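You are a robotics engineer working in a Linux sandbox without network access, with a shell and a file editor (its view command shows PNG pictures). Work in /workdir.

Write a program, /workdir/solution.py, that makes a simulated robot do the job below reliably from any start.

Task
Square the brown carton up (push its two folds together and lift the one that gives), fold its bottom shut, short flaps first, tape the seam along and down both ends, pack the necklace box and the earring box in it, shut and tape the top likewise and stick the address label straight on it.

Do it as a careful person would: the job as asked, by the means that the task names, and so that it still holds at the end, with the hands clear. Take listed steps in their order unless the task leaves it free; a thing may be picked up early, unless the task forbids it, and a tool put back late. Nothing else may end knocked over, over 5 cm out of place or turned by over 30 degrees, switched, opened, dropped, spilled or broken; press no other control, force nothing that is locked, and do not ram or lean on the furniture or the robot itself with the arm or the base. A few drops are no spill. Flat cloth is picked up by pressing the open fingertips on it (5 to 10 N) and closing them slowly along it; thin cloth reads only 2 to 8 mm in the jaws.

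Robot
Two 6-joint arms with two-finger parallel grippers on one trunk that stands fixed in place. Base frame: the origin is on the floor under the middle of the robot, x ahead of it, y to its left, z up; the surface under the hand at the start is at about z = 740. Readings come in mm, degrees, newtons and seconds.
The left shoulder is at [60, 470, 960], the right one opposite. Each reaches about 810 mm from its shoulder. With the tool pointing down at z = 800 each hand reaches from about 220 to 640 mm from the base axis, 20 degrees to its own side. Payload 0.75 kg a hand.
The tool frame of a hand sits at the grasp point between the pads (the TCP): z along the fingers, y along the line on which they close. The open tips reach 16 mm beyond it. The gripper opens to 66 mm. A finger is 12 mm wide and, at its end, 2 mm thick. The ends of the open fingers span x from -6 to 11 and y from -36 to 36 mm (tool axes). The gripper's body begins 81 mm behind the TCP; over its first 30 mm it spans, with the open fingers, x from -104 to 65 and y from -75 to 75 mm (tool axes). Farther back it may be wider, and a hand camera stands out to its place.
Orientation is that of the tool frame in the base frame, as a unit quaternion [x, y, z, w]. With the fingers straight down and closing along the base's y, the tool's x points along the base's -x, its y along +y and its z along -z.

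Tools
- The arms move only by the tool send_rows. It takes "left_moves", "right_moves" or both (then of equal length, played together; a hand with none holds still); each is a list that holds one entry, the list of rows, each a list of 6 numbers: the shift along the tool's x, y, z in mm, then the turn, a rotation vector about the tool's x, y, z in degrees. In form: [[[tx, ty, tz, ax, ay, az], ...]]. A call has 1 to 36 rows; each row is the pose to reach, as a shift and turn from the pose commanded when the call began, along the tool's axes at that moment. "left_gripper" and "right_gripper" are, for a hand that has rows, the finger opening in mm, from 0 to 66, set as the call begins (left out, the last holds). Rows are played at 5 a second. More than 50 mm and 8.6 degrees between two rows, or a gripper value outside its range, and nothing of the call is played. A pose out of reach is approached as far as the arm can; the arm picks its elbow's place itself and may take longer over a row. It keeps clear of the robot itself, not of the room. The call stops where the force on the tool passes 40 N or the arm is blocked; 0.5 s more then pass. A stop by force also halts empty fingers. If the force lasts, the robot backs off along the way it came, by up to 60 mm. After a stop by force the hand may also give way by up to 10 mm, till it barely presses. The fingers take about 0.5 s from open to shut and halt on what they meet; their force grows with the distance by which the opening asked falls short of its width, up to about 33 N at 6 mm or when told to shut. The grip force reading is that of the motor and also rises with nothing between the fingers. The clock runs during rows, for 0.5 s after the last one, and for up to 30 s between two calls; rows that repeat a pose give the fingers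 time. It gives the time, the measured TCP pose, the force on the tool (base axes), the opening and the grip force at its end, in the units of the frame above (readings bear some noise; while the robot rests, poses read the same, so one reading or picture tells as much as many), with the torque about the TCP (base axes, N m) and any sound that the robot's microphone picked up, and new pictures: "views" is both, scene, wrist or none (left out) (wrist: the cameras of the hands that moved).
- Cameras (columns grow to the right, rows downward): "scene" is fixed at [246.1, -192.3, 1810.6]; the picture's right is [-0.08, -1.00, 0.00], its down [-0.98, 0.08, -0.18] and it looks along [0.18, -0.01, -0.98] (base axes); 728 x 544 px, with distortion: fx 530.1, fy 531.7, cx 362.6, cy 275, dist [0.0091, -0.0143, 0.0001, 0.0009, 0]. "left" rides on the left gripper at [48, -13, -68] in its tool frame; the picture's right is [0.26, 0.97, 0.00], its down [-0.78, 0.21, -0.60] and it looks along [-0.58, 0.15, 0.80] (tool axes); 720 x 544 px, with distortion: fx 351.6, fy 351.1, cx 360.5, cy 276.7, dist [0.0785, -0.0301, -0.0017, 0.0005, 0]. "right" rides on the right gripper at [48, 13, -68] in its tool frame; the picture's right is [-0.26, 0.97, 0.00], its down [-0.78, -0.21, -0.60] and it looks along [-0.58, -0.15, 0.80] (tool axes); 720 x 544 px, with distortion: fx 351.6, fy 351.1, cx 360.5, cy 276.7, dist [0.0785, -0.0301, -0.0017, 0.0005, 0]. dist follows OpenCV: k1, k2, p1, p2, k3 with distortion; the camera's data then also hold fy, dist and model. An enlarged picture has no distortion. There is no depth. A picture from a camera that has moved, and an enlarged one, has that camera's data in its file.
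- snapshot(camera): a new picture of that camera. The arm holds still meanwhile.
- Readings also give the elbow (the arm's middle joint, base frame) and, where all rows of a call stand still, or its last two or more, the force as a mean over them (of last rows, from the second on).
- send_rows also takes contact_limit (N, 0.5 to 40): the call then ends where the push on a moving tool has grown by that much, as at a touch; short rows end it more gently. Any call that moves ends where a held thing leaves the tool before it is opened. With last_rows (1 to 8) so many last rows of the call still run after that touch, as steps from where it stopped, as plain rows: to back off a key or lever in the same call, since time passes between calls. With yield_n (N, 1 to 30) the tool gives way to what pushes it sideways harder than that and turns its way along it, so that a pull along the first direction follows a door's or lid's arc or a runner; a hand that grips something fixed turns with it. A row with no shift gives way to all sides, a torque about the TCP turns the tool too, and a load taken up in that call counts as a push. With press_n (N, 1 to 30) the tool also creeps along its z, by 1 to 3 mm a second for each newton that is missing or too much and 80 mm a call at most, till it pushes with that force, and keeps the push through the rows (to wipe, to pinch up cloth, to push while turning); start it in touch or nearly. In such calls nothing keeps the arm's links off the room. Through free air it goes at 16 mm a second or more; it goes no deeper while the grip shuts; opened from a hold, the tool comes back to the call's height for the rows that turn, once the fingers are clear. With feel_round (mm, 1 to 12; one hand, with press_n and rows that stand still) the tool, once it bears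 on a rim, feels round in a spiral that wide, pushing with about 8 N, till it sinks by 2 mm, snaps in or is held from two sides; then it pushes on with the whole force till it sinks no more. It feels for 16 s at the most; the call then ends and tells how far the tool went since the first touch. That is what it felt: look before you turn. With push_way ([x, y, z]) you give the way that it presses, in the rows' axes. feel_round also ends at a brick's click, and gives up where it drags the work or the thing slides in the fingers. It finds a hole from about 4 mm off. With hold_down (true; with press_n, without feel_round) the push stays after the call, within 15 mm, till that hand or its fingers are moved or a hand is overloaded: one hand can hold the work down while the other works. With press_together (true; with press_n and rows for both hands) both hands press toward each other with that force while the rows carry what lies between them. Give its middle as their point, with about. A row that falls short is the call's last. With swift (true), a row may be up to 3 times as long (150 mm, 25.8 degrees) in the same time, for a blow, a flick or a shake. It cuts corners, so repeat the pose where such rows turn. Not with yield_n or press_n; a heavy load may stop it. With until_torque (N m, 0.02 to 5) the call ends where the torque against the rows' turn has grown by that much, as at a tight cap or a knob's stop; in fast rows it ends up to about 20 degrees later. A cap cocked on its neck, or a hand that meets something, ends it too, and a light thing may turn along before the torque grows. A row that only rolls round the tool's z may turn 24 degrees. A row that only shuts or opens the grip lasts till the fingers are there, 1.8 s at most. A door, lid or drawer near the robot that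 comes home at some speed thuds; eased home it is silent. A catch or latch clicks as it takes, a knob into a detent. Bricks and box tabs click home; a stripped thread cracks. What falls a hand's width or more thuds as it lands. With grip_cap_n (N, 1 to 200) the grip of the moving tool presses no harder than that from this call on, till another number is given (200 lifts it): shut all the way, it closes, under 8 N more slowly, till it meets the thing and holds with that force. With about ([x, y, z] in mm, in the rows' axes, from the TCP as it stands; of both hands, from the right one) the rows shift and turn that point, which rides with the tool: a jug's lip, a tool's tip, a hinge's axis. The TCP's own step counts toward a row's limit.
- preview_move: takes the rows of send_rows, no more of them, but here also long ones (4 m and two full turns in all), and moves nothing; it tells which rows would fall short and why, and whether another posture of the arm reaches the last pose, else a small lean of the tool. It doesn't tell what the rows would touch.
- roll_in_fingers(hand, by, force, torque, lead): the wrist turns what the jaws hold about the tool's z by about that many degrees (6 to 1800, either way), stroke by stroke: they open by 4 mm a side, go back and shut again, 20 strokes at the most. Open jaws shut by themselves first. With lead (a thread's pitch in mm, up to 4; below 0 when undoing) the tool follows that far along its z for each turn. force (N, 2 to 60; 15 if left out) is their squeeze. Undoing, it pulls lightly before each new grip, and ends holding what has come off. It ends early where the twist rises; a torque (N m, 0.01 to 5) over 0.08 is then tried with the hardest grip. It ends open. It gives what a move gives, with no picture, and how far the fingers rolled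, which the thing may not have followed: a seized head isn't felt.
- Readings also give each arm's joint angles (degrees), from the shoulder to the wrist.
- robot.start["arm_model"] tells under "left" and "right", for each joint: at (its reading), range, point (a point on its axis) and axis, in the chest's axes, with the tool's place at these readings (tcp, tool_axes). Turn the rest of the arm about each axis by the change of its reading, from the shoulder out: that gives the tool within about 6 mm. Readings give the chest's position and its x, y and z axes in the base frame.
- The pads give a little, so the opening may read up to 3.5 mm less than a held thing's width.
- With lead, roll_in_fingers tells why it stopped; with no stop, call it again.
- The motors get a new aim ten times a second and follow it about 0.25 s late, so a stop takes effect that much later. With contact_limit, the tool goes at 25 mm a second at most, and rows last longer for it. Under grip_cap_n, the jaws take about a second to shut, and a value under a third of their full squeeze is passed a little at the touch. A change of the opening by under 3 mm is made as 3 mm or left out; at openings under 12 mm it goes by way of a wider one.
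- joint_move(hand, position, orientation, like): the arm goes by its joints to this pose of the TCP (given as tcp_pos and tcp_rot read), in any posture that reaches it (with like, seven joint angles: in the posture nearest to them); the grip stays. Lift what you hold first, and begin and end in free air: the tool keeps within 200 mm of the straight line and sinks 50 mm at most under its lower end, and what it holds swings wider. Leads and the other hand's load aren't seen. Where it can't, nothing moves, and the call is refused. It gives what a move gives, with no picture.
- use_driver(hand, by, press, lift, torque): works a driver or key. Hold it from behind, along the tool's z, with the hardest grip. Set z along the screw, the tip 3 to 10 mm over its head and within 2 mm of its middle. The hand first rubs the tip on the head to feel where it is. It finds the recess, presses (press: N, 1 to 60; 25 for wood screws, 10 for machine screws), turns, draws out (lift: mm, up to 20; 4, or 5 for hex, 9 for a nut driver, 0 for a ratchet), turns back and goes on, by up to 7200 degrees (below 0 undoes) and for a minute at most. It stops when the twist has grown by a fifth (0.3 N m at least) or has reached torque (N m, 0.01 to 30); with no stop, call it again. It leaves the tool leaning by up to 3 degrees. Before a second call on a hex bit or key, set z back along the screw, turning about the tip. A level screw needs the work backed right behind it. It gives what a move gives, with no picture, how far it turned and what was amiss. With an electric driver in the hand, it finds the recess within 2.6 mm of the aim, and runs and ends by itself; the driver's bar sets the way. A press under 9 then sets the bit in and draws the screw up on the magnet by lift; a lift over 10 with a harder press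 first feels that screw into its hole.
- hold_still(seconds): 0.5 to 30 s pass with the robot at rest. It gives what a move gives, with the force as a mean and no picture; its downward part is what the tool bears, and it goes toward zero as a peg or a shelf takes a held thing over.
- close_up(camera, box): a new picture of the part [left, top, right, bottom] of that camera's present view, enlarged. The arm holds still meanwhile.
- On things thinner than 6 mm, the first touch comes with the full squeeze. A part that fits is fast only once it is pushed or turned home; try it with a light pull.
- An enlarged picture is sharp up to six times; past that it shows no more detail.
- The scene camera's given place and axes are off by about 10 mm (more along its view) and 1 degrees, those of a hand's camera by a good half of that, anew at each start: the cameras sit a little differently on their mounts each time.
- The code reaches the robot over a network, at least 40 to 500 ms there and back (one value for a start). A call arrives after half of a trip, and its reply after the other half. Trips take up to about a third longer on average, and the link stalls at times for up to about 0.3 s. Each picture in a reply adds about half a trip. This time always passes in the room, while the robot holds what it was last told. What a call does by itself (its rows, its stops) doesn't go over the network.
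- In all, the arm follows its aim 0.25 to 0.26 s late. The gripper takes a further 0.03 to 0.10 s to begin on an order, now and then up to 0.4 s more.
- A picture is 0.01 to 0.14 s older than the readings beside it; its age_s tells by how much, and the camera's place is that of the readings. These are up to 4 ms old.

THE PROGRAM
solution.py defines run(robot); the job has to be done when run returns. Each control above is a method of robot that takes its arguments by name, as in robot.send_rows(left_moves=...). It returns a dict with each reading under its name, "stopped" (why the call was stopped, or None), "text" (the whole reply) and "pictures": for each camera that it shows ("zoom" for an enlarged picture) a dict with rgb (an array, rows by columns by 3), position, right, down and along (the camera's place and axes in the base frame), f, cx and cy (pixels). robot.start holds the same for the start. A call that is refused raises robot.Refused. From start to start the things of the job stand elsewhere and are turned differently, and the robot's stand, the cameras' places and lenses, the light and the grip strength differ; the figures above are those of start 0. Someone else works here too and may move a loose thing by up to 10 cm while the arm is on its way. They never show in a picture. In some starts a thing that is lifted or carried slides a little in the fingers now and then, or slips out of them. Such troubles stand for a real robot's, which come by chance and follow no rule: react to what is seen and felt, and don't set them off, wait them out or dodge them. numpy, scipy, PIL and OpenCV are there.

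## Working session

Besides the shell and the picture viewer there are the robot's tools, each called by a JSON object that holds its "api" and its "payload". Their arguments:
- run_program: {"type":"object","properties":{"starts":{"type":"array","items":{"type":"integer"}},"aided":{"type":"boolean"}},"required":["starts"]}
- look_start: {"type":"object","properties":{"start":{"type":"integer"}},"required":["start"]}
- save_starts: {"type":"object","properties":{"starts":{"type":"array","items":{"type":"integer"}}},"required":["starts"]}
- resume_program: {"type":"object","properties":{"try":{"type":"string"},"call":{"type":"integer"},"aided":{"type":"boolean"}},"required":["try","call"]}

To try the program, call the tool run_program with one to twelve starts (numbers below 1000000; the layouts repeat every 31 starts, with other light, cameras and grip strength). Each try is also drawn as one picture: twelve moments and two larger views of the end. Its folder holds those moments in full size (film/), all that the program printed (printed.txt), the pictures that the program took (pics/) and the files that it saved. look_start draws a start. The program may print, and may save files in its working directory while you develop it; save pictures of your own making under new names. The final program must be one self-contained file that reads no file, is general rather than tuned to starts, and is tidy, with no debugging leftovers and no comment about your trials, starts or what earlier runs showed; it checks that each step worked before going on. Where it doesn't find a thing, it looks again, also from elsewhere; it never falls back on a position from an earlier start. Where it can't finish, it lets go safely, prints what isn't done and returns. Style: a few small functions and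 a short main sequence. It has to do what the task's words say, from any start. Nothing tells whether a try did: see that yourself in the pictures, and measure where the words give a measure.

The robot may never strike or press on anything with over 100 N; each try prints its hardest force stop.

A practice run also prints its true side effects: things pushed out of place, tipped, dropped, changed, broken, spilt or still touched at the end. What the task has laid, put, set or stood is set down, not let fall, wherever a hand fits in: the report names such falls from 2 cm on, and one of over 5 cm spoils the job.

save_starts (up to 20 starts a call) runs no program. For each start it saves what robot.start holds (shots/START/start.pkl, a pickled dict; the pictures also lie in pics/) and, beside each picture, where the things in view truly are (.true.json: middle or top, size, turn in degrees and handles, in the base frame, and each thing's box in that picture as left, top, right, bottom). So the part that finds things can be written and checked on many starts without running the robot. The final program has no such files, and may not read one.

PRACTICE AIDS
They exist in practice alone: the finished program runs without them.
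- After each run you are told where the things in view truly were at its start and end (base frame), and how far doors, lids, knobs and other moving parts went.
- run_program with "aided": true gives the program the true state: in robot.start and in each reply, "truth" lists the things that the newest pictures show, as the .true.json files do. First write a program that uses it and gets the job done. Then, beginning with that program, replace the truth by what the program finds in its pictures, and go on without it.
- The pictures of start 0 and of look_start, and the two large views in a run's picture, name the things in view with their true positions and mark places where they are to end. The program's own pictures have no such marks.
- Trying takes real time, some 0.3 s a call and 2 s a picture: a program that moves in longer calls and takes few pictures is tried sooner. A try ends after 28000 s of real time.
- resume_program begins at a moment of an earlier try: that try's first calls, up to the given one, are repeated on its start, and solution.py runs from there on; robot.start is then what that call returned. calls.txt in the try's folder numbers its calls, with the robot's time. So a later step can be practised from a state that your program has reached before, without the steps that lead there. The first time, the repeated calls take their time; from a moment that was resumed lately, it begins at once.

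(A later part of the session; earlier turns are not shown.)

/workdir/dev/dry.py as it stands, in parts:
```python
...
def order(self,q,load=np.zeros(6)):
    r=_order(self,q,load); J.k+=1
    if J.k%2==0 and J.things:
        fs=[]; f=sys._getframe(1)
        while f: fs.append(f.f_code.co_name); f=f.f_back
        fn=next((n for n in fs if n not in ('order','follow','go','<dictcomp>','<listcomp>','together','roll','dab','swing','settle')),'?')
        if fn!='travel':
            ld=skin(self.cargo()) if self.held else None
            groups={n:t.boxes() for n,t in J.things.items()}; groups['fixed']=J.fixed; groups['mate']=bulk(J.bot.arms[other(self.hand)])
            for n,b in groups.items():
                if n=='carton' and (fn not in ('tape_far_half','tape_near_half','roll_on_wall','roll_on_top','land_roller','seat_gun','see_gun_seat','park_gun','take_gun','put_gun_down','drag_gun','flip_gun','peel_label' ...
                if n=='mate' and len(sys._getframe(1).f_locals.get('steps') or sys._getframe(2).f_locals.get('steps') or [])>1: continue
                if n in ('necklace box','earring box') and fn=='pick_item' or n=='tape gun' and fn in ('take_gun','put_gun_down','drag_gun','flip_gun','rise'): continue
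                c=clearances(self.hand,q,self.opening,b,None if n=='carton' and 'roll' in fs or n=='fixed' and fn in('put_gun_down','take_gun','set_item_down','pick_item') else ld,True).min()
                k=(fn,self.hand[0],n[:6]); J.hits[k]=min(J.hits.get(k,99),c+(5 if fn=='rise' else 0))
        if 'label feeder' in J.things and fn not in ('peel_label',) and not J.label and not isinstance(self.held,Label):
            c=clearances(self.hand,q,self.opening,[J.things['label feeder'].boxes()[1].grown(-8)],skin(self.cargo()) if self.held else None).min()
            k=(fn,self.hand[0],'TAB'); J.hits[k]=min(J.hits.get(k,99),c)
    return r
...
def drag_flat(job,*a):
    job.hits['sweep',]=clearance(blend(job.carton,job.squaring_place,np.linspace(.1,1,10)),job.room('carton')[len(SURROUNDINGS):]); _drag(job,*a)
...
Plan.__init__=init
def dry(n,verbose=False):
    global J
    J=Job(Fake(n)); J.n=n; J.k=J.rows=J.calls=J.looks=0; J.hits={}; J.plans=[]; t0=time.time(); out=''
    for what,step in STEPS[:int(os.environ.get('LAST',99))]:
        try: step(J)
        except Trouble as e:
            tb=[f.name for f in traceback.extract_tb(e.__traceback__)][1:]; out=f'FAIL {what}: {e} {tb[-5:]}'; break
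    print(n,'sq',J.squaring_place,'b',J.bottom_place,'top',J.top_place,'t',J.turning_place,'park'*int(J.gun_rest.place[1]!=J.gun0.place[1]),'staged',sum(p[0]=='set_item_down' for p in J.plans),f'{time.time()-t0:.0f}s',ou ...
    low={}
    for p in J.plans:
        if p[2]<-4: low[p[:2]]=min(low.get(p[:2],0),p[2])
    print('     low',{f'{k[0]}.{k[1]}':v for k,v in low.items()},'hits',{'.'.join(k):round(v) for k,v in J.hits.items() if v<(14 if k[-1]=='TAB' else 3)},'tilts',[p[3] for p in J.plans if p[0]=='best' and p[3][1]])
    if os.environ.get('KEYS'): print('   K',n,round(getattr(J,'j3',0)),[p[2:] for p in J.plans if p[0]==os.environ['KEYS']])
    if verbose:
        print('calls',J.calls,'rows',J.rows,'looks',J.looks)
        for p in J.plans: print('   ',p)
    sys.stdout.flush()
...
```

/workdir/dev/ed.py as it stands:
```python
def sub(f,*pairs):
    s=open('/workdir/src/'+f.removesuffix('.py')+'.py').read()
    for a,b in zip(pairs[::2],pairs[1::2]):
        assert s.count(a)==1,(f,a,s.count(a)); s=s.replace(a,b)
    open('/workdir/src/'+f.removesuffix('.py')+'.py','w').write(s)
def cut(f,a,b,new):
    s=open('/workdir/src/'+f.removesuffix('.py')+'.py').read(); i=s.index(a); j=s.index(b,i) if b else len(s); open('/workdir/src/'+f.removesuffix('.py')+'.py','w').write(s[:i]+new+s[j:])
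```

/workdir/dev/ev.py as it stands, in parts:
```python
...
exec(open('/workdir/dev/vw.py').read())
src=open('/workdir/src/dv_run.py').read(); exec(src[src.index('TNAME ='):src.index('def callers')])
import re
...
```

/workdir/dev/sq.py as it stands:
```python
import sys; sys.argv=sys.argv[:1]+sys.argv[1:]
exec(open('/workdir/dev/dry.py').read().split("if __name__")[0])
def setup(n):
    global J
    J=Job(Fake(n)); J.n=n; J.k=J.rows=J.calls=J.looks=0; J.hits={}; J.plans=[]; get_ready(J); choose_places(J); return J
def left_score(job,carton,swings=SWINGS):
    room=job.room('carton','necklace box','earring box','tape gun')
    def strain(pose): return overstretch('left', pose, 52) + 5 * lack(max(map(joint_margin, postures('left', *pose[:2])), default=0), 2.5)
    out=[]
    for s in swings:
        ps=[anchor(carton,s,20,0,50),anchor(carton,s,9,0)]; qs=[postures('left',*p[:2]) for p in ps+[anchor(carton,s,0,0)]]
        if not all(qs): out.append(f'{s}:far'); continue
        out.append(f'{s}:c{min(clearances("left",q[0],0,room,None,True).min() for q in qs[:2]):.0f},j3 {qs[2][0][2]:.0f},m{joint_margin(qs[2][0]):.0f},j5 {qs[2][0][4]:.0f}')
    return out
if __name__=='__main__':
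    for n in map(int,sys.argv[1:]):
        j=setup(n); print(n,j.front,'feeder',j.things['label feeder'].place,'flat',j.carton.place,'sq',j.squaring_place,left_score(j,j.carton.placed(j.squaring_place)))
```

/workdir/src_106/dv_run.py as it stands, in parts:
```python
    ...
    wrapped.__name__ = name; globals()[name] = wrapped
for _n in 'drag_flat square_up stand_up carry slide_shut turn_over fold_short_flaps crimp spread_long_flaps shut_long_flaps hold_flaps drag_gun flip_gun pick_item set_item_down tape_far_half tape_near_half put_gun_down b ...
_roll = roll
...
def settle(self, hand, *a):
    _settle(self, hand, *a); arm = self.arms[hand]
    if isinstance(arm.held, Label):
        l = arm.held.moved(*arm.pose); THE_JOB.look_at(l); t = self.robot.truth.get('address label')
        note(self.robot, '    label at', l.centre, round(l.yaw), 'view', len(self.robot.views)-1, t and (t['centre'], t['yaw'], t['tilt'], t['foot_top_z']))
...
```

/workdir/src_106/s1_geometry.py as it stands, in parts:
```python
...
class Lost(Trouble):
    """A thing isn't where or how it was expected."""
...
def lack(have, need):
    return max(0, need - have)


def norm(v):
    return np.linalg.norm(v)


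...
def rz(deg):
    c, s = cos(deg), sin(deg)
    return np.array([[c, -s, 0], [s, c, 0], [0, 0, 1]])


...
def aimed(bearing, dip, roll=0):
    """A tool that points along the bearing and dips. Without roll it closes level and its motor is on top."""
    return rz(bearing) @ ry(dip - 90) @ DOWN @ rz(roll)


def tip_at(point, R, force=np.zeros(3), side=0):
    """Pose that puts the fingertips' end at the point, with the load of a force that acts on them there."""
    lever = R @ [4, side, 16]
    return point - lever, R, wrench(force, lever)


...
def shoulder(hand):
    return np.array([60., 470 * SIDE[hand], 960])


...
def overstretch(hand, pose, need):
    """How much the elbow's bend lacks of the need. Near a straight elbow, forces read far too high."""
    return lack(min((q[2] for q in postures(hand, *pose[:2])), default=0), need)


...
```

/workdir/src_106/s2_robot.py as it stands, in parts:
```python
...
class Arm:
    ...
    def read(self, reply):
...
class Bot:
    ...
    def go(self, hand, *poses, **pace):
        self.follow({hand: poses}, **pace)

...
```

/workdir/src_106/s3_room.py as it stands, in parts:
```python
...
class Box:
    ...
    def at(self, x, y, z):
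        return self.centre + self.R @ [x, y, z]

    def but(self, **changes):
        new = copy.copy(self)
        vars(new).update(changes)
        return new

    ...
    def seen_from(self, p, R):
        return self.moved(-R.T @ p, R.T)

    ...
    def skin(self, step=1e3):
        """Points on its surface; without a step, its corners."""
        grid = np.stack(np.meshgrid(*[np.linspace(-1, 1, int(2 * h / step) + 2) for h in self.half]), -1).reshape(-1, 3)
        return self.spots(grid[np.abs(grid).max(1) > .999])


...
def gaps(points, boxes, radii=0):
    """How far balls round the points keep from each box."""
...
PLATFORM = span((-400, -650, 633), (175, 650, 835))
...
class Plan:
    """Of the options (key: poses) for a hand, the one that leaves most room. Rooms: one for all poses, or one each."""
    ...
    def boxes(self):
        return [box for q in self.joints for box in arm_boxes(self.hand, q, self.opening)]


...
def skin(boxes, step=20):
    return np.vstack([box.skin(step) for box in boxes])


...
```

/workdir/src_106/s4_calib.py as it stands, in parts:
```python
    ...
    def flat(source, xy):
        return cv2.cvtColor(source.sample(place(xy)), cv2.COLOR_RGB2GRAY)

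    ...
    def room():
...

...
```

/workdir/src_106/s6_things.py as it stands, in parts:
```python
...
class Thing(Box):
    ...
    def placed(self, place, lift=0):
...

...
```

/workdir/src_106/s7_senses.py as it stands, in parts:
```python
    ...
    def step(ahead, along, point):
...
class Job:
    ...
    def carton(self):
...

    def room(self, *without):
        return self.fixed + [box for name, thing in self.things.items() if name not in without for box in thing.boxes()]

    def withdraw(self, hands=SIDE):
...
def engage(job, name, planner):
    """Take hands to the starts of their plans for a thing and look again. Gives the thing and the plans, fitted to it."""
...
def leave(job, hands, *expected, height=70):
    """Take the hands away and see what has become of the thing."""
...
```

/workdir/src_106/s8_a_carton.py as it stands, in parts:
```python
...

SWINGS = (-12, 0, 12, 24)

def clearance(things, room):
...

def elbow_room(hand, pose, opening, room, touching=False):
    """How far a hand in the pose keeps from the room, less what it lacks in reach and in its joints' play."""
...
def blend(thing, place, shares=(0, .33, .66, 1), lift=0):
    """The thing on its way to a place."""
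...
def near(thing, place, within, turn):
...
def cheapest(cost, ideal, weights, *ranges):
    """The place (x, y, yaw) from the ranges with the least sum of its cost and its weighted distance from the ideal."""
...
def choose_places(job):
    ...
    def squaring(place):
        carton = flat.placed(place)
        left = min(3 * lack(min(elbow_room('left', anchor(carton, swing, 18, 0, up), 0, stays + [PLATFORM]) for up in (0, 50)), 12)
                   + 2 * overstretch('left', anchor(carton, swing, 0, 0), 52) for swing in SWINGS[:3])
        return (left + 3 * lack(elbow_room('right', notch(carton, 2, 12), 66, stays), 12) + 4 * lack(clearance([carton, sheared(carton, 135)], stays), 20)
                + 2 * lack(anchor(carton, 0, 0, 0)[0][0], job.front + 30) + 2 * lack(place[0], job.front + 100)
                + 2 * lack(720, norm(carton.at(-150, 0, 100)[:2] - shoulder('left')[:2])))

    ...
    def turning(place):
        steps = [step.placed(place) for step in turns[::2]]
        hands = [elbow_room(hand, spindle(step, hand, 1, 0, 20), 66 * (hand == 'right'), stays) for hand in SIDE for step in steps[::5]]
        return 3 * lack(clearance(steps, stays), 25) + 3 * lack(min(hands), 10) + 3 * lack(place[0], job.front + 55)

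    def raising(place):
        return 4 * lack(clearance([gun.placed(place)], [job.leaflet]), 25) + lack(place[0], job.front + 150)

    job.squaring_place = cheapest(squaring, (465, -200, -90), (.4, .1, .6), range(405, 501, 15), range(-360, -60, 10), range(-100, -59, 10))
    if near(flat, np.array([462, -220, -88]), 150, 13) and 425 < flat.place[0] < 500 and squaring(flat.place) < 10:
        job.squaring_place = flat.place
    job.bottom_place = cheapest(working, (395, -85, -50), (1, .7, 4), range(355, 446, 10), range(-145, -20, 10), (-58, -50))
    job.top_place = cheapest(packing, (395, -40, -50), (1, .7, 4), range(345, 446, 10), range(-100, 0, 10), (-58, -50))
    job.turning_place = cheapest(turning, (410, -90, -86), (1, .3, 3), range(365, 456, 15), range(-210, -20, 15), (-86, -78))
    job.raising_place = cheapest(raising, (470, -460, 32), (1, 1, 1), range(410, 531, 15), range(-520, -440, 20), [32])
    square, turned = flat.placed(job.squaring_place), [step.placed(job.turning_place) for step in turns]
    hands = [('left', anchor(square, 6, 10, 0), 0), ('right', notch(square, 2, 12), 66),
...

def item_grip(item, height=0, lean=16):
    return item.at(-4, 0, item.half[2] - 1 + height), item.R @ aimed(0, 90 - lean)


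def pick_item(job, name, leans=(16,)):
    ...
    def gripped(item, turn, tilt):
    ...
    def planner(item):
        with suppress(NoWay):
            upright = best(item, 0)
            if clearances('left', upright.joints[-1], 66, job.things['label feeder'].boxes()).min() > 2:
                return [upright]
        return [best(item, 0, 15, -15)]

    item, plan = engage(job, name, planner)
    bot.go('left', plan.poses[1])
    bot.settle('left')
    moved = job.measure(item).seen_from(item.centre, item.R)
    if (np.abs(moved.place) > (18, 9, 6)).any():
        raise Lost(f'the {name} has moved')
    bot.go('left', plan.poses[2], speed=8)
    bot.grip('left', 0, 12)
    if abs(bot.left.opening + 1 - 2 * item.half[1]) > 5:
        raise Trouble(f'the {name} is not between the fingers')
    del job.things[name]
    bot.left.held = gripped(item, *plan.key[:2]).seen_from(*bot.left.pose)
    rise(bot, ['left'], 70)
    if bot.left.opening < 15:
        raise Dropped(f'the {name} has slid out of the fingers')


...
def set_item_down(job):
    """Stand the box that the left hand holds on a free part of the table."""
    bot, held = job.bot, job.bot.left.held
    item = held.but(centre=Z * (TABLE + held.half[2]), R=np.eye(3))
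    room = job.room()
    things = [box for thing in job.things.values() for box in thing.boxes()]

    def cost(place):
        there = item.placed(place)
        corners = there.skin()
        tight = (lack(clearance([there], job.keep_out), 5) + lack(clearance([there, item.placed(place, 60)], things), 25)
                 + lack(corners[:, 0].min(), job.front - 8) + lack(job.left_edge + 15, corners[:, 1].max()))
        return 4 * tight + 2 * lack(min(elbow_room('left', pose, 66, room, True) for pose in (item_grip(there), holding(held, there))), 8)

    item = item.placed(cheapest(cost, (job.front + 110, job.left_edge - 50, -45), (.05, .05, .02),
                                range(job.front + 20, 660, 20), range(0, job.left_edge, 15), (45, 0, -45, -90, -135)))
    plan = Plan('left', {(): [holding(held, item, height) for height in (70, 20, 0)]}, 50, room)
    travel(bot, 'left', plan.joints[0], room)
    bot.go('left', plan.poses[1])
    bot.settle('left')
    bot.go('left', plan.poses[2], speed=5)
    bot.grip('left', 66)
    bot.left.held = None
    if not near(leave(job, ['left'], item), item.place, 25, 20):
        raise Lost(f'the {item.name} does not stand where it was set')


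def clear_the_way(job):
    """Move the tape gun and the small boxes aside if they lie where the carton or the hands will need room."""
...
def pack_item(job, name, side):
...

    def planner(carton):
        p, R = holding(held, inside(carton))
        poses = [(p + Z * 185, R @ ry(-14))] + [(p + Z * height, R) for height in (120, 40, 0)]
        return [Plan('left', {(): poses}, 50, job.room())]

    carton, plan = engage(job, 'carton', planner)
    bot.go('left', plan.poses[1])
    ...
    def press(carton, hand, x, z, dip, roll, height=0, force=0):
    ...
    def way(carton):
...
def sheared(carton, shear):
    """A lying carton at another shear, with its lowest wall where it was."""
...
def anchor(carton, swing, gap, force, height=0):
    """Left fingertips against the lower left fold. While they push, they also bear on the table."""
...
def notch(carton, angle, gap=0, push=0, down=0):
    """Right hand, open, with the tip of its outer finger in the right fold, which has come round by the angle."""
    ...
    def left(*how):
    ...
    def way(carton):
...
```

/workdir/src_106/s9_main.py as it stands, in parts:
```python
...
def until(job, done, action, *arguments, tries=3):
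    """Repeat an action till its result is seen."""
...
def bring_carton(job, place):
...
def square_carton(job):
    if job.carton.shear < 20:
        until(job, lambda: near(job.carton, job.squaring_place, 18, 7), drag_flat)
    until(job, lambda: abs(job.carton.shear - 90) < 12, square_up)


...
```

```bash
cd /workdir && cat > dev/sq2.py <<'E'
exec(open('/workdir/dev/sq.py').read().rsplit("if __name__",1)[0])
job=setup(int(sys.argv[1])); flat=job.carton; stays = job.things['label feeder'].boxes() + job.gun_rest.boxes() + [job.leaflet]
rows=[]
for x in range(360,481,15):
  for y in range(-380,-250,10):
    for yaw in (-100,-90,-80,-70,-60):
        place=np.array([x,y,yaw],float); c=flat.placed(place)
        cl=clearance([c, sheared(c, 135)], stays)
        if cl<16 or anchor(c,0,0,0)[0][0]<job.front+15: continue
        l=[3 * lack(min(elbow_room('left', anchor(c, s, 18, 0, up), 0, stays + [PLATFORM]) for up in (0, 50)), 12)+ 2 * overstretch('left', anchor(c, s, 0, 0), 52) for s in SWINGS]
        r=3 * lack(elbow_room('right', notch(c, 2, 12), 66, stays), 12)
        rows.append((min(l)+r,place,round(cl),np.round(l),round(r),round(anchor(c,0,0,0)[0][0]),round(norm(c.at(-150, 0, 100)[:2] - shoulder('left')[:2]))))
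rows.sort(key=lambda r:r[0])
for r in rows[:30]: print(round(r[0]),*r[1:])
E
python3 dev/sq2.py 21; ./lg 104_start52 130 260 | head -40
```

```text
0 [ 360. -360. -100.] 38 [437.  91.  16.   0.] 0 360 703
0 [ 360. -360.  -90.] 32 [ 36.   0.  87. 168.] 0 326 709
0 [ 360. -350. -100.] 33 [250.  54.   2.   0.] 0 360 693
0 [ 360. -350.  -90.] 25 [ 27.   0.  97. 186.] 0 326 699
0 [ 360. -340. -100.] 30 [160.  24.   0.   4.] 0 360 684
0 [ 360. -330. -100.] 21 [113.  61.   0.  12.] 0 360 674
0 [ 375. -350. -100.] 32 [437.  93.  15.   0.] 0 375 698
0 [ 375. -350.  -90.] 22 [ 35.   0.  39. 140.] 0 341 704
0 [ 375. -340. -100.] 27 [301.  79.   1.   0.] 0 375 689
0 [ 375. -330. -100.] 18 [209.  86.   0.   0.] 0 375 680
0 [ 390. -350.  -90.] 19 [69.  6.  0. 89.] 0 356 708
0 [ 390. -350.  -80.] 24 [  0.  81. 182. 140.] 0 323 720
0 [ 390. -340. -100.] 24 [437. 134.  69.   0.] 0 390 694
0 [ 390. -340.  -80.] 22 [  0.  90. 199. 155.] 0 323 710
2 [ 390. -360.  -90.] 28 [111.  25.   2.  71.] 0 356 718
4 [ 360. -340.  -90.] 16 [ 47.   4. 105. 203.] 0 326 690
6 [ 390. -350. -100.] 31 [437. 191.  76.   6.] 0 390 704
7 [ 375. -360.  -90.] 31 [ 69.   7.  28. 122.] 0 341 713
7 [ 435. -340.  -70.] 17 [  7. 123. 118. 109.] 0 337 740
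7 [ 375. -360. -100.] 36 [437. 145.  45.   7.] 0 375 708
10 [ 360. -370. -100.] 45 [437. 144.  48.  10.] 0 360 712
11 [ 405. -360.  -90.] 25 [195.  56.  11.  16.] 0 371 723
13 [ 390. -370.  -90.] 33 [193.  58.  13.  59.] 0 356 727
15 [ 420. -360.  -90.] 22 [302.  94.  35.  15.] 0 386 728
15 [ 360. -370.  -90.] 36 [ 72.  15.  74. 149.] 0 326 718
16 [ 390. -360.  -80.] 29 [ 16.  70. 164. 124.] 0 323 729
23 [ 405. -370.  -90.] 31 [259.  95.  39.  23.] 0 371 732
25 [ 405. -360.  -80.] 20 [ 27.  25. 115.  94.] 0 338 734
28 [ 375. -370.  -90.] 34 [112.  29.  28. 104.] 0 341 723
29 [ 390. -360. -100.] 35 [437. 274.  84.  29.] 0 390 713
133 F13 pick_item<clear_the_way neckla [400 -28 -17] q0.86 s1.6 rls err [3.3 -2.3 -0.3]
136 SET_ITEM_DOWN
147 F14 l<set_item_down neckla [394 152 -45] q0.92 s2 rs err [3 -0.9 -0.5]
147 == 2 square the up
147 DRAG_FLAT
153 F15 e<drag_flat [455 -327 -85] q0.41 s1.6 rls err [0.7 -2 -0.3] yaw 0.1 tilt 0 shear 2/2 flaps [0,0,0,0]/[-,0,0,0]
163 F16 l<drag_flat [414 -361 -91] q0.45 s2 ls err [3.1 -1.1 -0.2] yaw 0.1 tilt 0 flaps [0,0,0,0]/[-,-,-,-]
163 SQUARE_UP
169 F17 e<square_up [411 -362 -91] q0.40 s2.2 rls err [0.1 -2.6 -0.1] yaw -0 tilt 0 shear 2/2 flaps [0,0,0,0]/[0,0,0,0]
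186 TROUBLE NoWay('the left hand does not reach [378 -170 751]') ['square_carton:2363','square_up:1707','<genexpr>:1707','opens:1672','follow:2679','f
190 views 73 {'brown carton': ([412,-285,742],-91,0),'necklace box': ([391,153,755],45,0),'earring box': ([521,131,757],166,0)}
190 RECOVER
201 F18 find<recover [414 -361 -91] q0.43 s2 ls err [3.5 -1.1 -0.2] yaw 0.1 tilt 0 flaps [0,0,0,0]/[-,-,-,-]
202 F19 find<recover tape g [544 -721 1] q0.79 s0.5 l no truth
205 F20 find<find_item earrin [525 129 76] q0.88 s2.6 rls err [3.8 -1.6 0.2]
205 packed earring box False (array([-493.6,10.9,-99.3]),-13,0)
207 F21 find<find_item neckla [394 151 -45] q0.87 s2 rs err [3 -1.7 -0.5]
207 packed necklace box False (array([-513.6,8.9,31 ]),46,0)
207 SQUARE_UP
213 F22 e<square_up [411 -362 -91] q0.40 s2.2 rls err [0.1 -2.1 -0.1] yaw 0.1 tilt 0 shear 2/2 flaps [0,0,0,0]/[0,0,0,0]
229 force left 31 J3 48 ['opens','<genexpr>']
233 force left 32 J3 43 ['opens','<genexpr>']
236 sq 15 (4,16) 15.4 [412,-285,742] give 1.8 felt -1.6 -0.2 le[3.4 1.8 -0.1] re[-3.2 0.3 1.8]
239 sq 31 (8,16) 31.4 [412,-285,742] give 0.9 felt -1.6 -0.2 le[2.8 1.1 0 ] re[-1 0.4 1.1]
244 force right 32 J3 119 ['square_up','square_carton']
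254 F23 l<square_up [414 -290 -90] q0.52 s2.2 rls err [3.1 -0.9 -0.2] yaw -0 tilt 0 flaps [0,0,0,0]/[0,0,0,-]
254 == 3 fold and tape the bottom
254 STAND_UP
260 F24 e<move_by_flap [414 -290 -90] q0.55 s2.2 rls err [3.4 -0.9 -0.2] yaw -0 tilt 0 shear 90/90.9 flaps [0,0,0,0]/[0,0,0,0]
```

```bash
cd /workdir && for d in runs/10[0-5]_start*; do [ -f $d/log.txt ] && grep -h -A0 "plan drag_flat\|leave<drag_flat\|engage<drag_flat" $d/log.txt | sed -e 's/  */ /g' -e 's/\[ /[/g' -e 's/\. / /g' -e 's/\.\]/]/g' | awk -v d=${d#runs/} '/plan/{p[$5]=$7} /engage/{e=$6" "$7" "$8} /leave/{print d, p["l"], p["r"], e, "->", $6,$7,$8}'; done | head -60; KEYS=drag_flat LAST=3 python3 dev/dry.py 21 | tail -1
```

```text
100_start0 (-150,100,60,-90) (150,30,90,0) [382 -234 -81] -> [464 -279 -90]
100_start1 (-150,30,60,-90) (110,30,90,-90) [514 -145 -78] -> [454 -193 -90]
100_start11 (-150,30,75,-90) (110,30,90,90) [473 -130 -85] -> [466 -187 -90]
100_start12 (-150,30,50,90) (110,-30,90,-90) [468 -203 -117] -> [464 -273 -90]
100_start16 (-150,30,75,90) (110,30,90,90) [437 -146 -66] -> [465 -197 -79]
100_start17 (-150,30,75,90) (150,30,90,0) [395 -189 -78] -> [464 -199 -80]
100_start21 (-150,100,50,-90) (110,30,90,-90) [457 -326 -85] -> [413 -350 -90]
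100_start24 (-150,30,75,-90) (110,30,90,90) [432 -88 -70] -> [435 -197 -79]
100_start5 (-150,30,50,-90) (110,30,90,90) [472 -186 -6] -> [485 -277 -83]
100_start5 (-150,30,50,90) (110,30,90,90) [485 -278 -83] -> [471 -279 -89]
100_start9 (-50,100,42,90) (110,-30,90,-90) [510 -226 -143] -> [486 -251 -114]
100_start9 (-150,100,60,-90) (110,-30,90,-90) [485 -252 -114] -> [467 -276 -90]
101_start24 (-150,30,75,-90) (110,30,90,90) [432 -88 -70] -> [436 -194 -79]
101_start33 (-150,30,75,90) (110,30,90,-90) [440 -172 -68] -> [466 -190 -90]
101_start34 (-150,100,60,-90) (110,30,90,90) [487 -192 -69] -> [468 -279 -90]
101_start35 (-150,30,75,90) (150,30,90,0) [407 -186 -63] -> [460 -199 -79]
101_start37 (-150,30,75,90) (110,30,90,-90) [389 -124 -96] -> [464 -189 -90]
101_start38 (-150,30,75,-90) (110,-30,90,0) [414 -137 -89] -> [453 -197 -89]
101_start39 (-150,100,60,-90) (110,-30,90,-90) [421 -210 -93] -> [466 -289 -90]
101_start44 (-150,30,60,-90) (150,-30,90,90) [425 -232 -87] -> [450 -201 -90]
101_start45 (-150,30,75,-90) (110,30,90,0) [418 -103 -120] -> [462 -177 -90]
101_start46 (-150,30,75,90) (110,30,90,0) [391 -144 -98] -> [449 -199 -90]
103_start18 (-150,100,60,-90) (110,30,90,90) [446 -191 -78] -> [470 -278 -90]
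103_start20 (-150,100,60,-90) (110,30,90,0) [487 -266 -113] -> [467 -201 -81]
103_start22 (-150,30,60,-90) (110,30,90,-90) [404 -159 -120] -> [460 -186 -89]
103_start23 (-150,30,50,90) (110,30,90,-90) [535 -258 -68] -> [477 -289 -88]
103_start24 (-150,30,75,-90) (110,30,90,90) [431 -88 -69] -> [435 -197 -80]
103_start25 (-150,30,75,90) (110,30,90,90) [400 -141 -68] -> [436 -212 -79]
103_start25 (-150,100,60,-90) (110,-30,90,90) [433 -214 -79] -> [467 -275 -90]
103_start26 (-150,100,60,-90) (110,30,90,90) [450 -167 -71] -> [467 -277 -89]
103_start28 (-150,30,75,90) (110,-30,90,90) [415 -154 -81] -> [450 -198 -89]
103_start29 (-150,30,60,90) (110,-30,90,0) [461 -142 -100] -> [464 -185 -90]
103_start46 (-150,30,75,90) (110,30,90,0) [390 -144 -98] -> [450 -200 -90]
104_start18 (-150,100,60,-90) (110,30,90,90) [447 -191 -77] -> [470 -276 -90]
104_start23 (-150,30,50,90) (110,30,90,-90) [536 -257 -68] -> [475 -289 -88]
104_start28 (-150,30,75,90) (110,-30,90,90) [415 -154 -81] -> [449 -196 -90]
104_start32 (-150,30,60,-90) (110,30,90,-90) [506 -143 -78] -> [460 -197 -89]
104_start36 (-150,30,50,-90) (110,30,90,90) [473 -186 -5] -> [485 -274 -84]
104_start36 (-150,30,50,-90) (110,30,90,90) [484 -276 -83] -> [470 -277 -90]
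104_start40 (-50,100,42,90) (110,-30,90,0) [511 -225 -143] -> [486 -251 -114]
104_start40 (-150,100,60,-90) (110,-30,90,-90) [486 -251 -114] -> [467 -278 -90]
104_start42 (-150,30,75,-90) (110,30,90,90) [473 -130 -85] -> [464 -185 -89]
104_start43 (-150,30,50,90) (110,-30,90,-90) [469 -201 -117] -> [462 -275 -90]
104_start47 (-150,30,75,90) (110,30,90,90) [435 -145 -66] -> [466 -197 -79]
104_start48 (-150,30,75,90) (150,30,90,0) [394 -190 -78] -> [463 -197 -79]
104_start52 (-150,100,42,-90) (110,30,90,-90) [455 -327 -85] -> [414 -361 -91]
   K 21 0 [(-6, (-150, 100, 50, -90)), (24, (110, 30, 90, 0)), (-20, (-150, 100, 42, -90)), (24, (110, -30, 90, 0))]
```

```bash
cd /workdir && cp -r src src_107 && python3 - <<'E'
exec(open('dev/ed.py').read())
sub('s8_a_carton',
"SWINGS = (-12, 0, 12, 24)","SWINGS = range(-12, 25, 6)",
"for swing in SWINGS[:3])","for swing in SWINGS[:5])",
"""    def planner(carton):
        return [Plan(hand, {key: [press(carton, hand, *key, 40)] + [press(step, hand, *key) for step in way(carton)]
                            for key in itertools.product(xs, (-30, 30, -100, 100), (90, 75, 60, 50, 42), (0, 90, -90))},
                     0, job.room('carton'), cost=lambda x, z, dip, roll: (90 - dip) * (.3 if roll else .5) + abs(z) / 10)
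                for hand, xs in (('left', (-150, -90, -50)), ('right', (150, 110)))]
""","""    def cost(x, z, dip, roll):
        overhang = lack(min(step.at(x, 0, z)[0] for step in way(job.carton)), job.front + 25)
        return (90 - dip) * (.3 if roll else .5) + abs(z) / 10 + overhang

    def planner(carton):
        return [Plan(hand, {key: [press(carton, hand, *key, 40)] + [press(step, hand, *key) for step in way(carton)]
                            for key in itertools.product(xs, (-30, 30, 70, -100, 100), (90, 75, 60, 50, 42), (0, 90, -90))},
                     0, job.room('carton'), cost=cost)
                for hand, xs in (('left', (-160, -90, -50)), ('right', (150, 110)))]
""")
E
cat > dev/sq3.py <<'E'
exec(open('/workdir/dev/sq.py').read().rsplit("if __name__",1)[0])
for place in ((405,-360,-90),(390,-350,-90),(375,-350,-90),(390,-340,-100),(375,-335,-100),(390,-345,-95),(390,-340,-80)):
    job=setup(21); clear_the_way(job); job.squaring_place=np.array(place,float); job.plans=[]; out=''
    try: square_carton(job); bring_carton(job,job.bottom_place)
    except Trouble as e: out=str(e)
    print(place,out,[(p[0][:6],)+p[1:] for p in job.plans],{'.'.join(k):round(v) for k,v in job.hits.items() if v<(14 if k[-1]=='TAB' else 3)})
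E
python3 dev/sq3.py | sed 's/np.float64//g; s/np.int64//g'
```

```text
(405, -360, -90)  [('drag_f', 'l', -21, (-160, 100, 50, -90)), ('drag_f', 'r', 23, (110, 30, 90, 0)), ('square', 'l', -4, (18,)), ('square', 'r', 20, ()), ('move_b', 'r', -6, (0, 0, -20, -1)), ('move_b', 'r', 26, (0, -20, 0, -1))] {'rise.l.TAB': 12}
(390, -350, -90)  [('drag_f', 'l', -6, (-160, 70, 50, -90)), ('drag_f', 'r', 23, (110, 30, 90, -90)), ('square', 'l', 5, (6,)), ('square', 'r', 19, ()), ('move_b', 'r', -8, (0, 0, -20, -1)), ('move_b', 'r', 26, (0, -20, 0, -1))] {'rise.l.TAB': 12}
(375, -350, -90)  [('drag_f', 'l', -22, (-160, 70, 50, -90)), ('drag_f', 'r', 23, (110, 30, 90, -90)), ('square', 'l', 7, (0,)), ('square', 'r', 19, ()), ('move_b', 'r', -10, (0, 0, -20, -1)), ('move_b', 'r', 26, (0, -20, 0, -1))] {'rise.l.TAB': 12}
(390, -340, -100)  [('drag_f', 'l', -5, (-160, 100, 50, -90)), ('drag_f', 'r', 23, (110, 30, 90, 90)), ('square', 'l', 1, (18,)), ('square', 'r', 18, ()), ('move_b', 'r', -4, (0, 0, -20, -1)), ('move_b', 'r', 26, (0, -20, 0, 1))] {'rise.l.TAB': 12}
(375, -335, -100)  [('drag_f', 'l', -7, (-160, 70, 50, -90)), ('drag_f', 'r', 23, (110, 30, 90, 90)), ('square', 'l', 4, (12,)), ('square', 'r', 18, ()), ('move_b', 'r', -6, (0, 0, -20, -1)), ('move_b', 'r', 26, (0, -20, 0, 1))] {'rise.l.TAB': 12}
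(390, -345, -95)  [('drag_f', 'l', -6, (-160, 70, 50, -90)), ('drag_f', 'r', 23, (110, 30, 90, -90)), ('square', 'l', 4, (12,)), ('square', 'r', 19, ()), ('move_b', 'r', -6, (0, 0, -20, -1)), ('move_b', 'r', 26, (0, -20, 0, -1))] {'rise.l.TAB': 12}
(390, -340, -80)  [('drag_f', 'l', -24, (-160, 30, 42, 0)), ('drag_f', 'r', 24, (150, -30, 90, -90)), ('square', 'l', 5, (-12,)), ('square', 'r', 20, ()), ('move_b', 'r', -12, (0, -20, -20, -1)), ('move_b', 'r', 27, (0, -20, 0, -1))] {'rise.l.TAB': 12}
```

```bash
cd /workdir && python3 - <<'E'
exec(open('dev/ed.py').read())
sub('s8_a_carton',"range(405, 501, 15)","range(390, 501, 15)","2 * lack(place[0], job.front + 100)","2 * lack(place[0], job.front + 90)")
sub('s9_main',"""    if job.carton.shear < 20:
""","""    if job.carton.shear < 20:
        if job.retries and not near(job.carton, job.squaring_place, 6, 2):
            drag_flat(job)
""")
E
nproc; time KEYS=drag_flat python3 dev/dry.py | sed 's/np.float64//g; s/np.int64//g' | cut -c1-230
```

```text
2
1 sq [ 465. -280.  -90.] b [395. -85. -50.] top [395. -40. -50.] t [410. -90. -86.]  staged 2 16s 
     low {} hits {'sweep': 3, 'peel_label.l.label ': 0, 'lay_label.l.carton': -2} tilts []
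   K 1 52 [(1, (-160, 70, 60, -90)), (22, (110, 30, 90, 90))]
0 sq [ 465. -280.  -90.] b [395. -85. -50.] top [ 395. -120.  -50.] t [410. -90. -86.]  staged 2 19s 
     low {'peeling_plan.l': -25} hits {'peel_label.l.label ': -4, 'lay_label.l.carton': -1} tilts []
   K 0 52 [(1, (-160, 70, 60, -90)), (23, (150, 30, 90, 0))]
2 sq [ 465. -190.  -90.] b [395. -85. -50.] top [395. -40. -50.] t [410. -90. -86.]  staged 1 15s 
     low {} hits {'peel_label.l.label ': -4, 'lay_label.l.carton': 0} tilts []
   K 2 52 [(13, (-160, 30, 75, 90)), (24, (110, 30, 90, -90))]
3 sq [ 465. -280.  -90.] b [395. -85. -50.] top [395. -40. -50.] t [410. -90. -86.]  staged 1 16s 
     low {} hits {'peel_label.l.label ': -1, 'lay_label.l.carton': 0} tilts []
   K 3 52 [(2, (-160, 70, 60, 90)), (23, (110, 30, 90, 90))]
4 sq [ 465. -200.  -80.] b [395. -85. -50.] top [395. -40. -50.] t [ 410. -120.  -86.]  staged 1 17s 
     low {} hits {'peel_label.l.label ': -4, 'lay_label.l.carton': -2} tilts []
   K 4 52 [(12, (-160, 30, 75, -90)), (24, (150, 30, 90, 0))]
5 sq [ 465. -280.  -90.] b [395. -85. -50.] top [385. -50. -50.] t [ 410. -210.  -86.]  staged 1 17s 
     low {} hits {'rise.l.TAB': 11, 'peel_label.l.label ': -4, 'lay_label.l.carton': -2} tilts []
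   K 5 52 [(-2, (-160, 30, 50, -90)), (15, (110, 30, 90, 90))]
6 sq [ 465. -190.  -90.] b [395. -85. -50.] top [395. -40. -50.] t [410. -90. -86.]  staged 1 15s 
     low {} hits {'peel_label.l.label ': -1, 'lay_label.l.carton': 0} tilts []
   K 6 52 [(12, (-160, 30, 75, 90)), (23, (110, 30, 90, -90))]
7 sq [ 465. -180.  -90.] b [395. -85. -50.] top [395. -40. -50.] t [410. -90. -86.]  staged 1 16s 
     low {} hits {'peel_label.l.label ': -4, 'lay_label.l.carton': -1} tilts []
   K 7 52 [(14, (-160, 30, 75, 90)), (24, (110, -30, 90, -90))]
8 sq [ 465. -290.  -90.] b [395. -85. -50.] top [375. -40. -50.] t [ 395. -210.  -86.]  staged 2 17s 
     low {} hits {'peel_label.l.label ': -4, 'lay_label.l.carton': -1} tilts []
   K 8 52 [(0, (-160, 70, 60, 90)), (24, (110, -30, 90, -90))]
9 sq [ 465. -280.  -90.] b [395. -85. -50.] top [395. -40. -50.] t [410. -90. -86.]  staged 1 16s 
     low {'drag_flat.l': -22} hits {'peel_label.l.label ': -4, 'lay_label.l.carton': -2} tilts []
   K 9 52 [(-22, (-50, 100, 42, 90)), (24, (110, -30, 90, -90)), (0, (-160, 100, 60, 90)), (24, (110, -30, 90, -90))]
10 sq [439. -87. -81.] b [395. -85. -50.] top [395. -40. -50.] t [410. -90. -86.]  staged 1 14s 
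     low {} hits {'peel_label.l.label ': -4, 'lay_label.l.carton': -1} tilts []
   K 10 52 []
11 sq [ 465. -190.  -90.] b [415. -85. -50.] top [415. -40. -50.] t [410. -90. -86.]  staged 0 15s 
     low {} hits {'roll_on_wall.r.mate': 2, 'peel_label.l.label ': -4, 'lay_label.l.carton': -2} tilts []
   K 11 52 [(13, (-160, 30, 75, -90)), (24, (110, 30, 90, 90))]
12 sq [ 465. -280.  -90.] b [395. -85. -50.] top [395. -40. -50.] t [410. -90. -86.]  staged 1 15s 
     low {} hits {'peel_label.l.label ': -4, 'lay_label.l.carton': 0} tilts []
   K 12 52 [(2, (-160, 30, 50, 90)), (24, (110, -30, 90, -90))]
13 sq [ 450. -200.  -90.] b [395. -85. -50.] top [395. -40. -50.] t [410. -90. -86.]  staged 2 18s 
     low {'best.l': -16} hits {'peel_label.l.label ': 0, 'lay_label.l.carton': -1} tilts []
   K 13 52 [(12, (-160, 30, 60, -90)), (24, (150, -30, 90, 90))]
14 sq [ 465. -180.  -90.] b [395. -85. -50.] top [395. -40. -50.] t [410. -90. -86.]  staged 1 15s 
     low {} hits {'peel_label.l.label ': -1, 'lay_label.l.carton': 0} tilts []
   K 14 52 [(14, (-160, 30, 75, -90)), (23, (110, 30, 90, 0))]
15 sq [ 465. -190.  -90.] b [395. -85. -50.] top [395. -40. -50.] t [410. -90. -86.]  staged 1 15s 
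     low {} hits {'peel_label.l.label ': -4, 'lay_label.l.carton': -1} tilts []
   K 15 64 [(12, (-160, 30, 75, 90)), (23, (110, 30, 90, -90))]
16 sq [ 465. -200.  -80.] b [395. -85. -50.] top [395. -60. -50.] t [410. -90. -86.]  staged 1 17s 
     low {'peeling_plan.l': -24} hits {'peel_label.l.label ': 0, 'lay_label.l.carton': -2} tilts []
   K 16 52 [(13, (-160, 30, 75, 90)), (24, (110, 30, 90, 90))]
17 sq [ 465. -200.  -80.] b [395. -85. -50.] top [395. -40. -50.] t [ 410. -105.  -86.]  staged 2 16s 
     low {} hits {'peel_label.l.label ': 0, 'lay_label.l.carton': -2} tilts []
   K 17 52 [(13, (-160, 30, 75, 90)), (24, (150, 30, 90, 0))]
18 sq [ 465. -280.  -90.] b [395. -85. -50.] top [395. -40. -50.] t [410. -90. -86.]  staged 1 15s 
     low {} hits {'peel_label.l.label ': -4, 'lay_label.l.carton': -1} tilts []
   K 18 52 [(1, (-160, 70, 60, -90)), (23, (110, 30, 90, 90))]
19 sq [ 465. -190.  -90.] b [395. -85. -50.] top [395. -40. -50.] t [410. -90. -86.]  staged 2 16s 
     low {'best.l': -6} hits {'rise.l.TAB': 12, 'peel_label.l.label ': -4, 'lay_label.l.carton': -2} tilts []
   K 19 52 [(13, (-160, 30, 75, 90)), (24, (150, -30, 90, -90))]
20 sq [ 465. -200.  -80.] b [395. -85. -50.] top [395. -60. -50.] t [410. -90. -86.]  staged 2 17s 
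     low {'peeling_plan.l': -9} hits {'peel_label.l.label ': 0, 'lay_label.l.carton': -1} tilts []
   K 20 52 [(-2, (-160, 100, 60, -90)), (24, (110, 30, 90, -90))]
22 sq [ 465. -190.  -90.] b [395. -85. -50.] top [395. -40. -50.] t [410. -90. -86.]  staged 1 15s 
     low {} hits {'peel_label.l.label ': 0, 'lay_label.l.carton': -1} tilts []
   K 22 52 [(14, (-160, 30, 75, -90)), (23, (110, 30, 90, -90))]
21 sq [ 390. -360.  -90.] b [ 385. -125.  -50.] top [ 365. -110.  -50.] t [ 410. -210.  -86.]  staged 1 39s 
     low {'drag_flat.l': -8, 'move_by_flap.r': -8, 'clasp.l': -7, 'peeling_plan.l': -9} hits {'rise.l.TAB': 12, 'roll_on_wall.r.mate': 1, 'move.l.label ': 0, 'move.l.TAB': 9, 'peel_label.l.label ': -4, 'lay_label.l.carton': -2} ti
   K 21 52 [(-8, (-160, 70, 50, -90)), (23, (110, 30, 90, -90))]
23 sq [ 465. -290.  -90.] b [395. -85. -50.] top [395. -50. -50.] t [ 410. -120.  -86.]  staged 2 16s 
     low {} hits {'peel_label.l.label ': -4, 'lay_label.l.carton': -2} tilts []
   K 23 52 [(3, (-160, 30, 50, 90)), (23, (110, 30, 90, -90))]
24 sq [ 450. -200.  -90.] b [395. -85. -50.] top [395. -40. -50.] t [410. -90. -86.]  staged 0 15s 
     low {} hits {'peel_label.l.label ': 0, 'lay_label.l.carton': 0} tilts []
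   K 24 52 [(12, (-160, 30, 75, -90)), (23, (110, 30, 90, 90))]
25 sq [ 450. -290.  -90.] b [395. -85. -50.] top [395. -40. -50.] t [410. -90. -86.]  staged 1 16s 
     low {} hits {'peel_label.l.label ': -4, 'lay_label.l.carton': -2} tilts []
   K 25 52 [(13, (-160, 30, 75, -90)), (23, (110, 30, 90, 90)), (1, (-160, 70, 60, -90)), (24, (110, -30, 90, 90))]
26 sq [ 465. -280.  -90.] b [395. -85. -50.] top [395. -60. -50.] t [410. -90. -86.]  staged 2 20s 
     low {'best.l': -14} hits {'peel_label.l.label ': -4, 'lay_label.l.carton': 0} tilts [(0, -15, 16)]
   K 26 52 [(1, (-160, 70, 60, -90)), (23, (110, 30, 90, 90))]
27 sq [ 425. -141.  -83.] b [395. -85. -50.] top [395. -40. -50.] t [410. -90. -86.]  staged 1 17s 
     low {} hits {'peel_label.l.label ': 0, 'lay_label.l.carton': -1} tilts []
   K 27 52 []
28 sq [ 450. -200.  -90.] b [395. -85. -50.] top [395. -40. -50.] t [410. -90. -86.]  staged 2 17s 
     low {} hits {'peel_label.l.label ': -1, 'lay_label.l.carton': 0} tilts []
   K 28 52 [(13, (-160, 30, 75, 90)), (24, (110, 30, 90, 90))]
29 sq [ 465. -190.  -90.] b [395. -85. -50.] top [395. -40. -50.] t [410. -90. -86.]  staged 1 17s 
     low {} hits {'peel_label.l.label ': -4, 'lay_label.l.carton': -2} tilts []
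   K 29 52 [(13, (-160, 30, 75, -90)), (24, (110, -30, 90, 0))]
30 sq [ 436. -195.  -80.] b [395. -85. -50.] top [395. -40. -50.] t [410. -90. -86.]  staged 1 16s 
     low {} hits {'peel_label.l.label ': -4, 'lay_label.l.carton': -2} tilts []
   K 30 52 []
real	4m30.889s
user	8m31.376s
sys	0m4.929s
```

```bash
cd /workdir && python3 - <<'E'
exec(open('dev/ed.py').read())
cut('s8_a_carton','def item_grip(','    bot.go(\'left\', plan.poses[1])\n    bot.settle(\'left\')\n    moved','''def item_grip(item, height=0, turn=0, lean=16):
    R = item.R @ rz(turn)
    return item.centre + R @ [-4, 0, item.half[2] - 1 + height], R @ aimed(0, 90 - lean)


def grip_room(job, item, leans):
    """How far the gripping hand, and the box on its way up, keep from the other things."""
    others = job.others(item.name)
    hand = max(elbow_room('left', item_grip(item, 0, *key), 66, others) for key in itertools.product((0, 180), leans))
    return min(hand, gaps(item.placed(item.place, 45).skin(10), others).min())


def overhang(job, item):
    corners = item.skin()
    return lack(corners[:, 0].min(), job.front - 8) + lack(job.left_edge + 15, corners[:, 1].max())


def open_place(job, item, leans):
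    """The nearest place that a box can slide to where the fingers have room."""
    def cost(place):
        there = item.placed(place)
        return (3 * lack(grip_room(job, there, leans), 22) + 5 * overhang(job, there)
                + 5 * lack(clearance(blend(item, place)[1:], job.others(item.name)), 8))

    x, y, yaw = item.place
    return cheapest(cost, item.place, (.2, .2, 0), x + np.arange(-120, 121, 20), y + np.arange(-120, 121, 20), [yaw])


def draw_out(job, name, leans):
    """Slide a box into the open under a pressing fingertip."""
    bot, place = job.bot, open_place(job, job.things[name], leans)

    def press(item, key, gap, force=0):
        R = aimed(*key)
        return tip_at(item.at(0, 0, item.half[2]) - R[:, 2] * gap, R, Z * force)

    def planner(item):
        options = {key: [press(item, key, 80)] + [press(step, key, 0) for step in blend(item, place)]
                   for key in itertools.product(range(-180, 180, 30), (90, 75, 60, 50), (90, -90))}
        return [Plan('left', options, 0, job.room(name), cost=lambda *key: (90 - key[1]) / 8)]

    item, plan = engage(job, name, planner)
    steps = blend(item, place)
    bot.go('left', press(item, plan.key, 8), speed=10)
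    bot.settle('left')
    bot.go('left', *(press(step, plan.key, 0, 6) for step in steps), press(steps[-1], plan.key, 10), speed=6)
    leave(job, ['left'], steps[-1])


def pick_item(job, name, leans=(16,)):
    """Take a box by its long sides, where neither it nor the fingers brush the label or anything else."""
    bot = job.bot

    def has_room(item):
        return job.retries > 3 or grip_room(job, item, leans) > 5

    def planner(item):
        if not has_room(item):
            raise Lost(f'the {name} has moved')
        options = {key: [item_grip(item, height, *key) for height in (70, 28, 0)] for key in itertools.product((0, 180), leans)}
        return [Plan('left', options, 66, job.room(name), cost=lambda _, lean: lean / 2)]

    until(job, lambda: has_room(job.things[name]), draw_out, name, leans)
    item, plan = engage(job, name, planner)
''')
sub('s8_a_carton',"gripped(item, *plan.key[:2]).seen_from(*bot.left.pose)","item.but(R=item.R @ rz(plan.key[0])).seen_from(*bot.left.pose)",
"""    room = job.room()
    things = [box for thing in job.things.values() for box in thing.boxes()]
""","""    room = job.room()
""",
"""        corners = there.skin()
        tight = (lack(clearance([there], job.keep_out), 5) + lack(clearance([there, item.placed(place, 60)], things), 25)
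                 + lack(corners[:, 0].min(), job.front - 8) + lack(job.left_edge + 15, corners[:, 1].max()))
""","""        tight = (lack(clearance([there], job.keep_out), 5) + overhang(job, there)
                 + lack(clearance([there, item.placed(place, 60)], job.others()), 25))
""")
sub('s7_senses',"""    def room(self, *without):
        return self.fixed + [box for name, thing in self.things.items() if name not in without for box in thing.boxes()]
""","""    def others(self, *without):
        return [box for name, thing in self.things.items() if name not in without for box in thing.boxes()]

    def room(self, *without):
        return self.fixed + self.others(*without)
""")
s=open('dev/dry.py').read()
s=s.replace("'tilts',[p[3] for p in J.plans if p[0]=='best' and p[3][1]])","'draw',[p[2:] for p in J.plans if p[0]=='draw_out'],'room',J.rooms)").replace("J.plans=[]; t0","J.plans=[]; J.rooms=[]; t0")
s=s.replace("def dry(n,","""_pick=pick_item
def pick_item(job,name,leans=(16,)): getattr(job,'rooms',[]).append(round(grip_room(job,job.things[name],leans))); _pick(job,name,leans)
def dry(n,""").replace("fn=='pick_item' or","fn in ('pick_item','draw_out') or")
s=s.replace("    if os.environ.get('KEYS')","    if os.environ.get('KEYS')")
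open('dev/dry.py','w').write(s)
s=open('src/dv_run.py').read().replace("flip_gun pick_item","flip_gun draw_out pick_item"); open('src/dv_run.py','w').write(s)
E
time LAST=6 python3 dev/dry.py | sed 's/np.float64//g; s/np.int64//g' | paste - - | sed -e 's/sq \[.*staged/staged/' -e 's/  */ /g' | cut -c1-200
```

```text
1 staged 2 14s 	 low {} hits {'sweep': 3} draw [] room [30, 12, 27, 30]
0 staged 2 15s 	 low {} hits {} draw [] room [30, 30, 27, 30]
2 staged 1 12s 	 low {} hits {} draw [] room [27, 30, 29]
3 staged 1 13s 	 low {} hits {} draw [] room [30, 30, 19]
4 staged 1 12s 	 low {} hits {} draw [] room [30, 7, 30]
5 staged 1 14s 	 low {} hits {} draw [(29, (-180, 90, -90))] room [3, 9, 30]
6 staged 1 10s 	 low {} hits {} draw [] room [30, 28, 30]
7 staged 1 11s 	 low {} hits {} draw [] room [30, 28, 30]
8 staged 2 13s 	 low {} hits {} draw [(25, (0, 75, 90))] room [-3, 30, 23, 14]
9 staged 1 11s 	 low {'drag_flat.l': -22} hits {} draw [] room [30, 19, 30]
10 staged 1 11s 	 low {} hits {} draw [] room [30, 19, 30]
11 staged 0 12s 	 low {} hits {'roll_on_wall.r.mate': 2} draw [] room [30, 30]
12 staged 1 12s 	 low {} hits {} draw [] room [30, 28, 19]
13 staged 2 17s 	 low {} hits {} draw [(26, (-60, 75, 90)), (29, (-90, 90, -90))] room [30, -19, 1, 30]
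14 staged 1 11s 	 low {} hits {} draw [(28, (-150, 90, 90))] room [15, 30, 5]
15 staged 1 12s 	 low {} hits {} draw [] room [26, 10, 30]
16 staged 1 12s 	 low {} hits {} draw [] room [30, 22, 30]
17 staged 2 12s 	 low {} hits {} draw [] room [28, 30, 23, 14]
18 staged 1 11s 	 low {} hits {} draw [] room [30, 16, 30]
20 staged 2 12s 	 low {} hits {} draw [] room [30, 30, 18, 30]
19 staged 2 13s 	 low {} hits {} draw [(26, (0, 75, 90))] room [30, -8, 6, 30]
22 staged 1 11s 	 low {} hits {} draw [] room [30, 30, 14]
21 staged 1 21s 	 low {'drag_flat.l': -8, 'move_by_flap.r': -8, 'clasp.l': -7} hits {'roll_on_wall.r.mate': 1, 'move.l.label ': 0, 'move.l.TAB': 9} draw [(26, (-60, 75, 90))] room [4, 30, 30]
23 staged 2 13s 	 low {} hits {} draw [] room [30, 16, 11, 30]
24 staged 0 11s 	 low {} hits {} draw [] room [7, 30]
25 staged 1 14s 	 low {} hits {} draw [] room [30, 9, 30]
26 staged 2 16s 	 low {} hits {} draw [(26, (-30, 75, 90)), (29, (-90, 90, -90))] room [30, -5, 4, 30]
27 staged 1 11s 	 low {} hits {} draw [] room [30, 7, 30]
29 staged 1 10s 	 low {} hits {} draw [] room [15, 19, 30]
28 staged 2 12s 	 low {} hits {} draw [] room [30, 30, 27, 30]
30 staged 1 10s 	 low {} hits {} draw [] room [12, 11, 30]
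real	3m21.870s
user	6m5.475s
sys	0m3.024s
```

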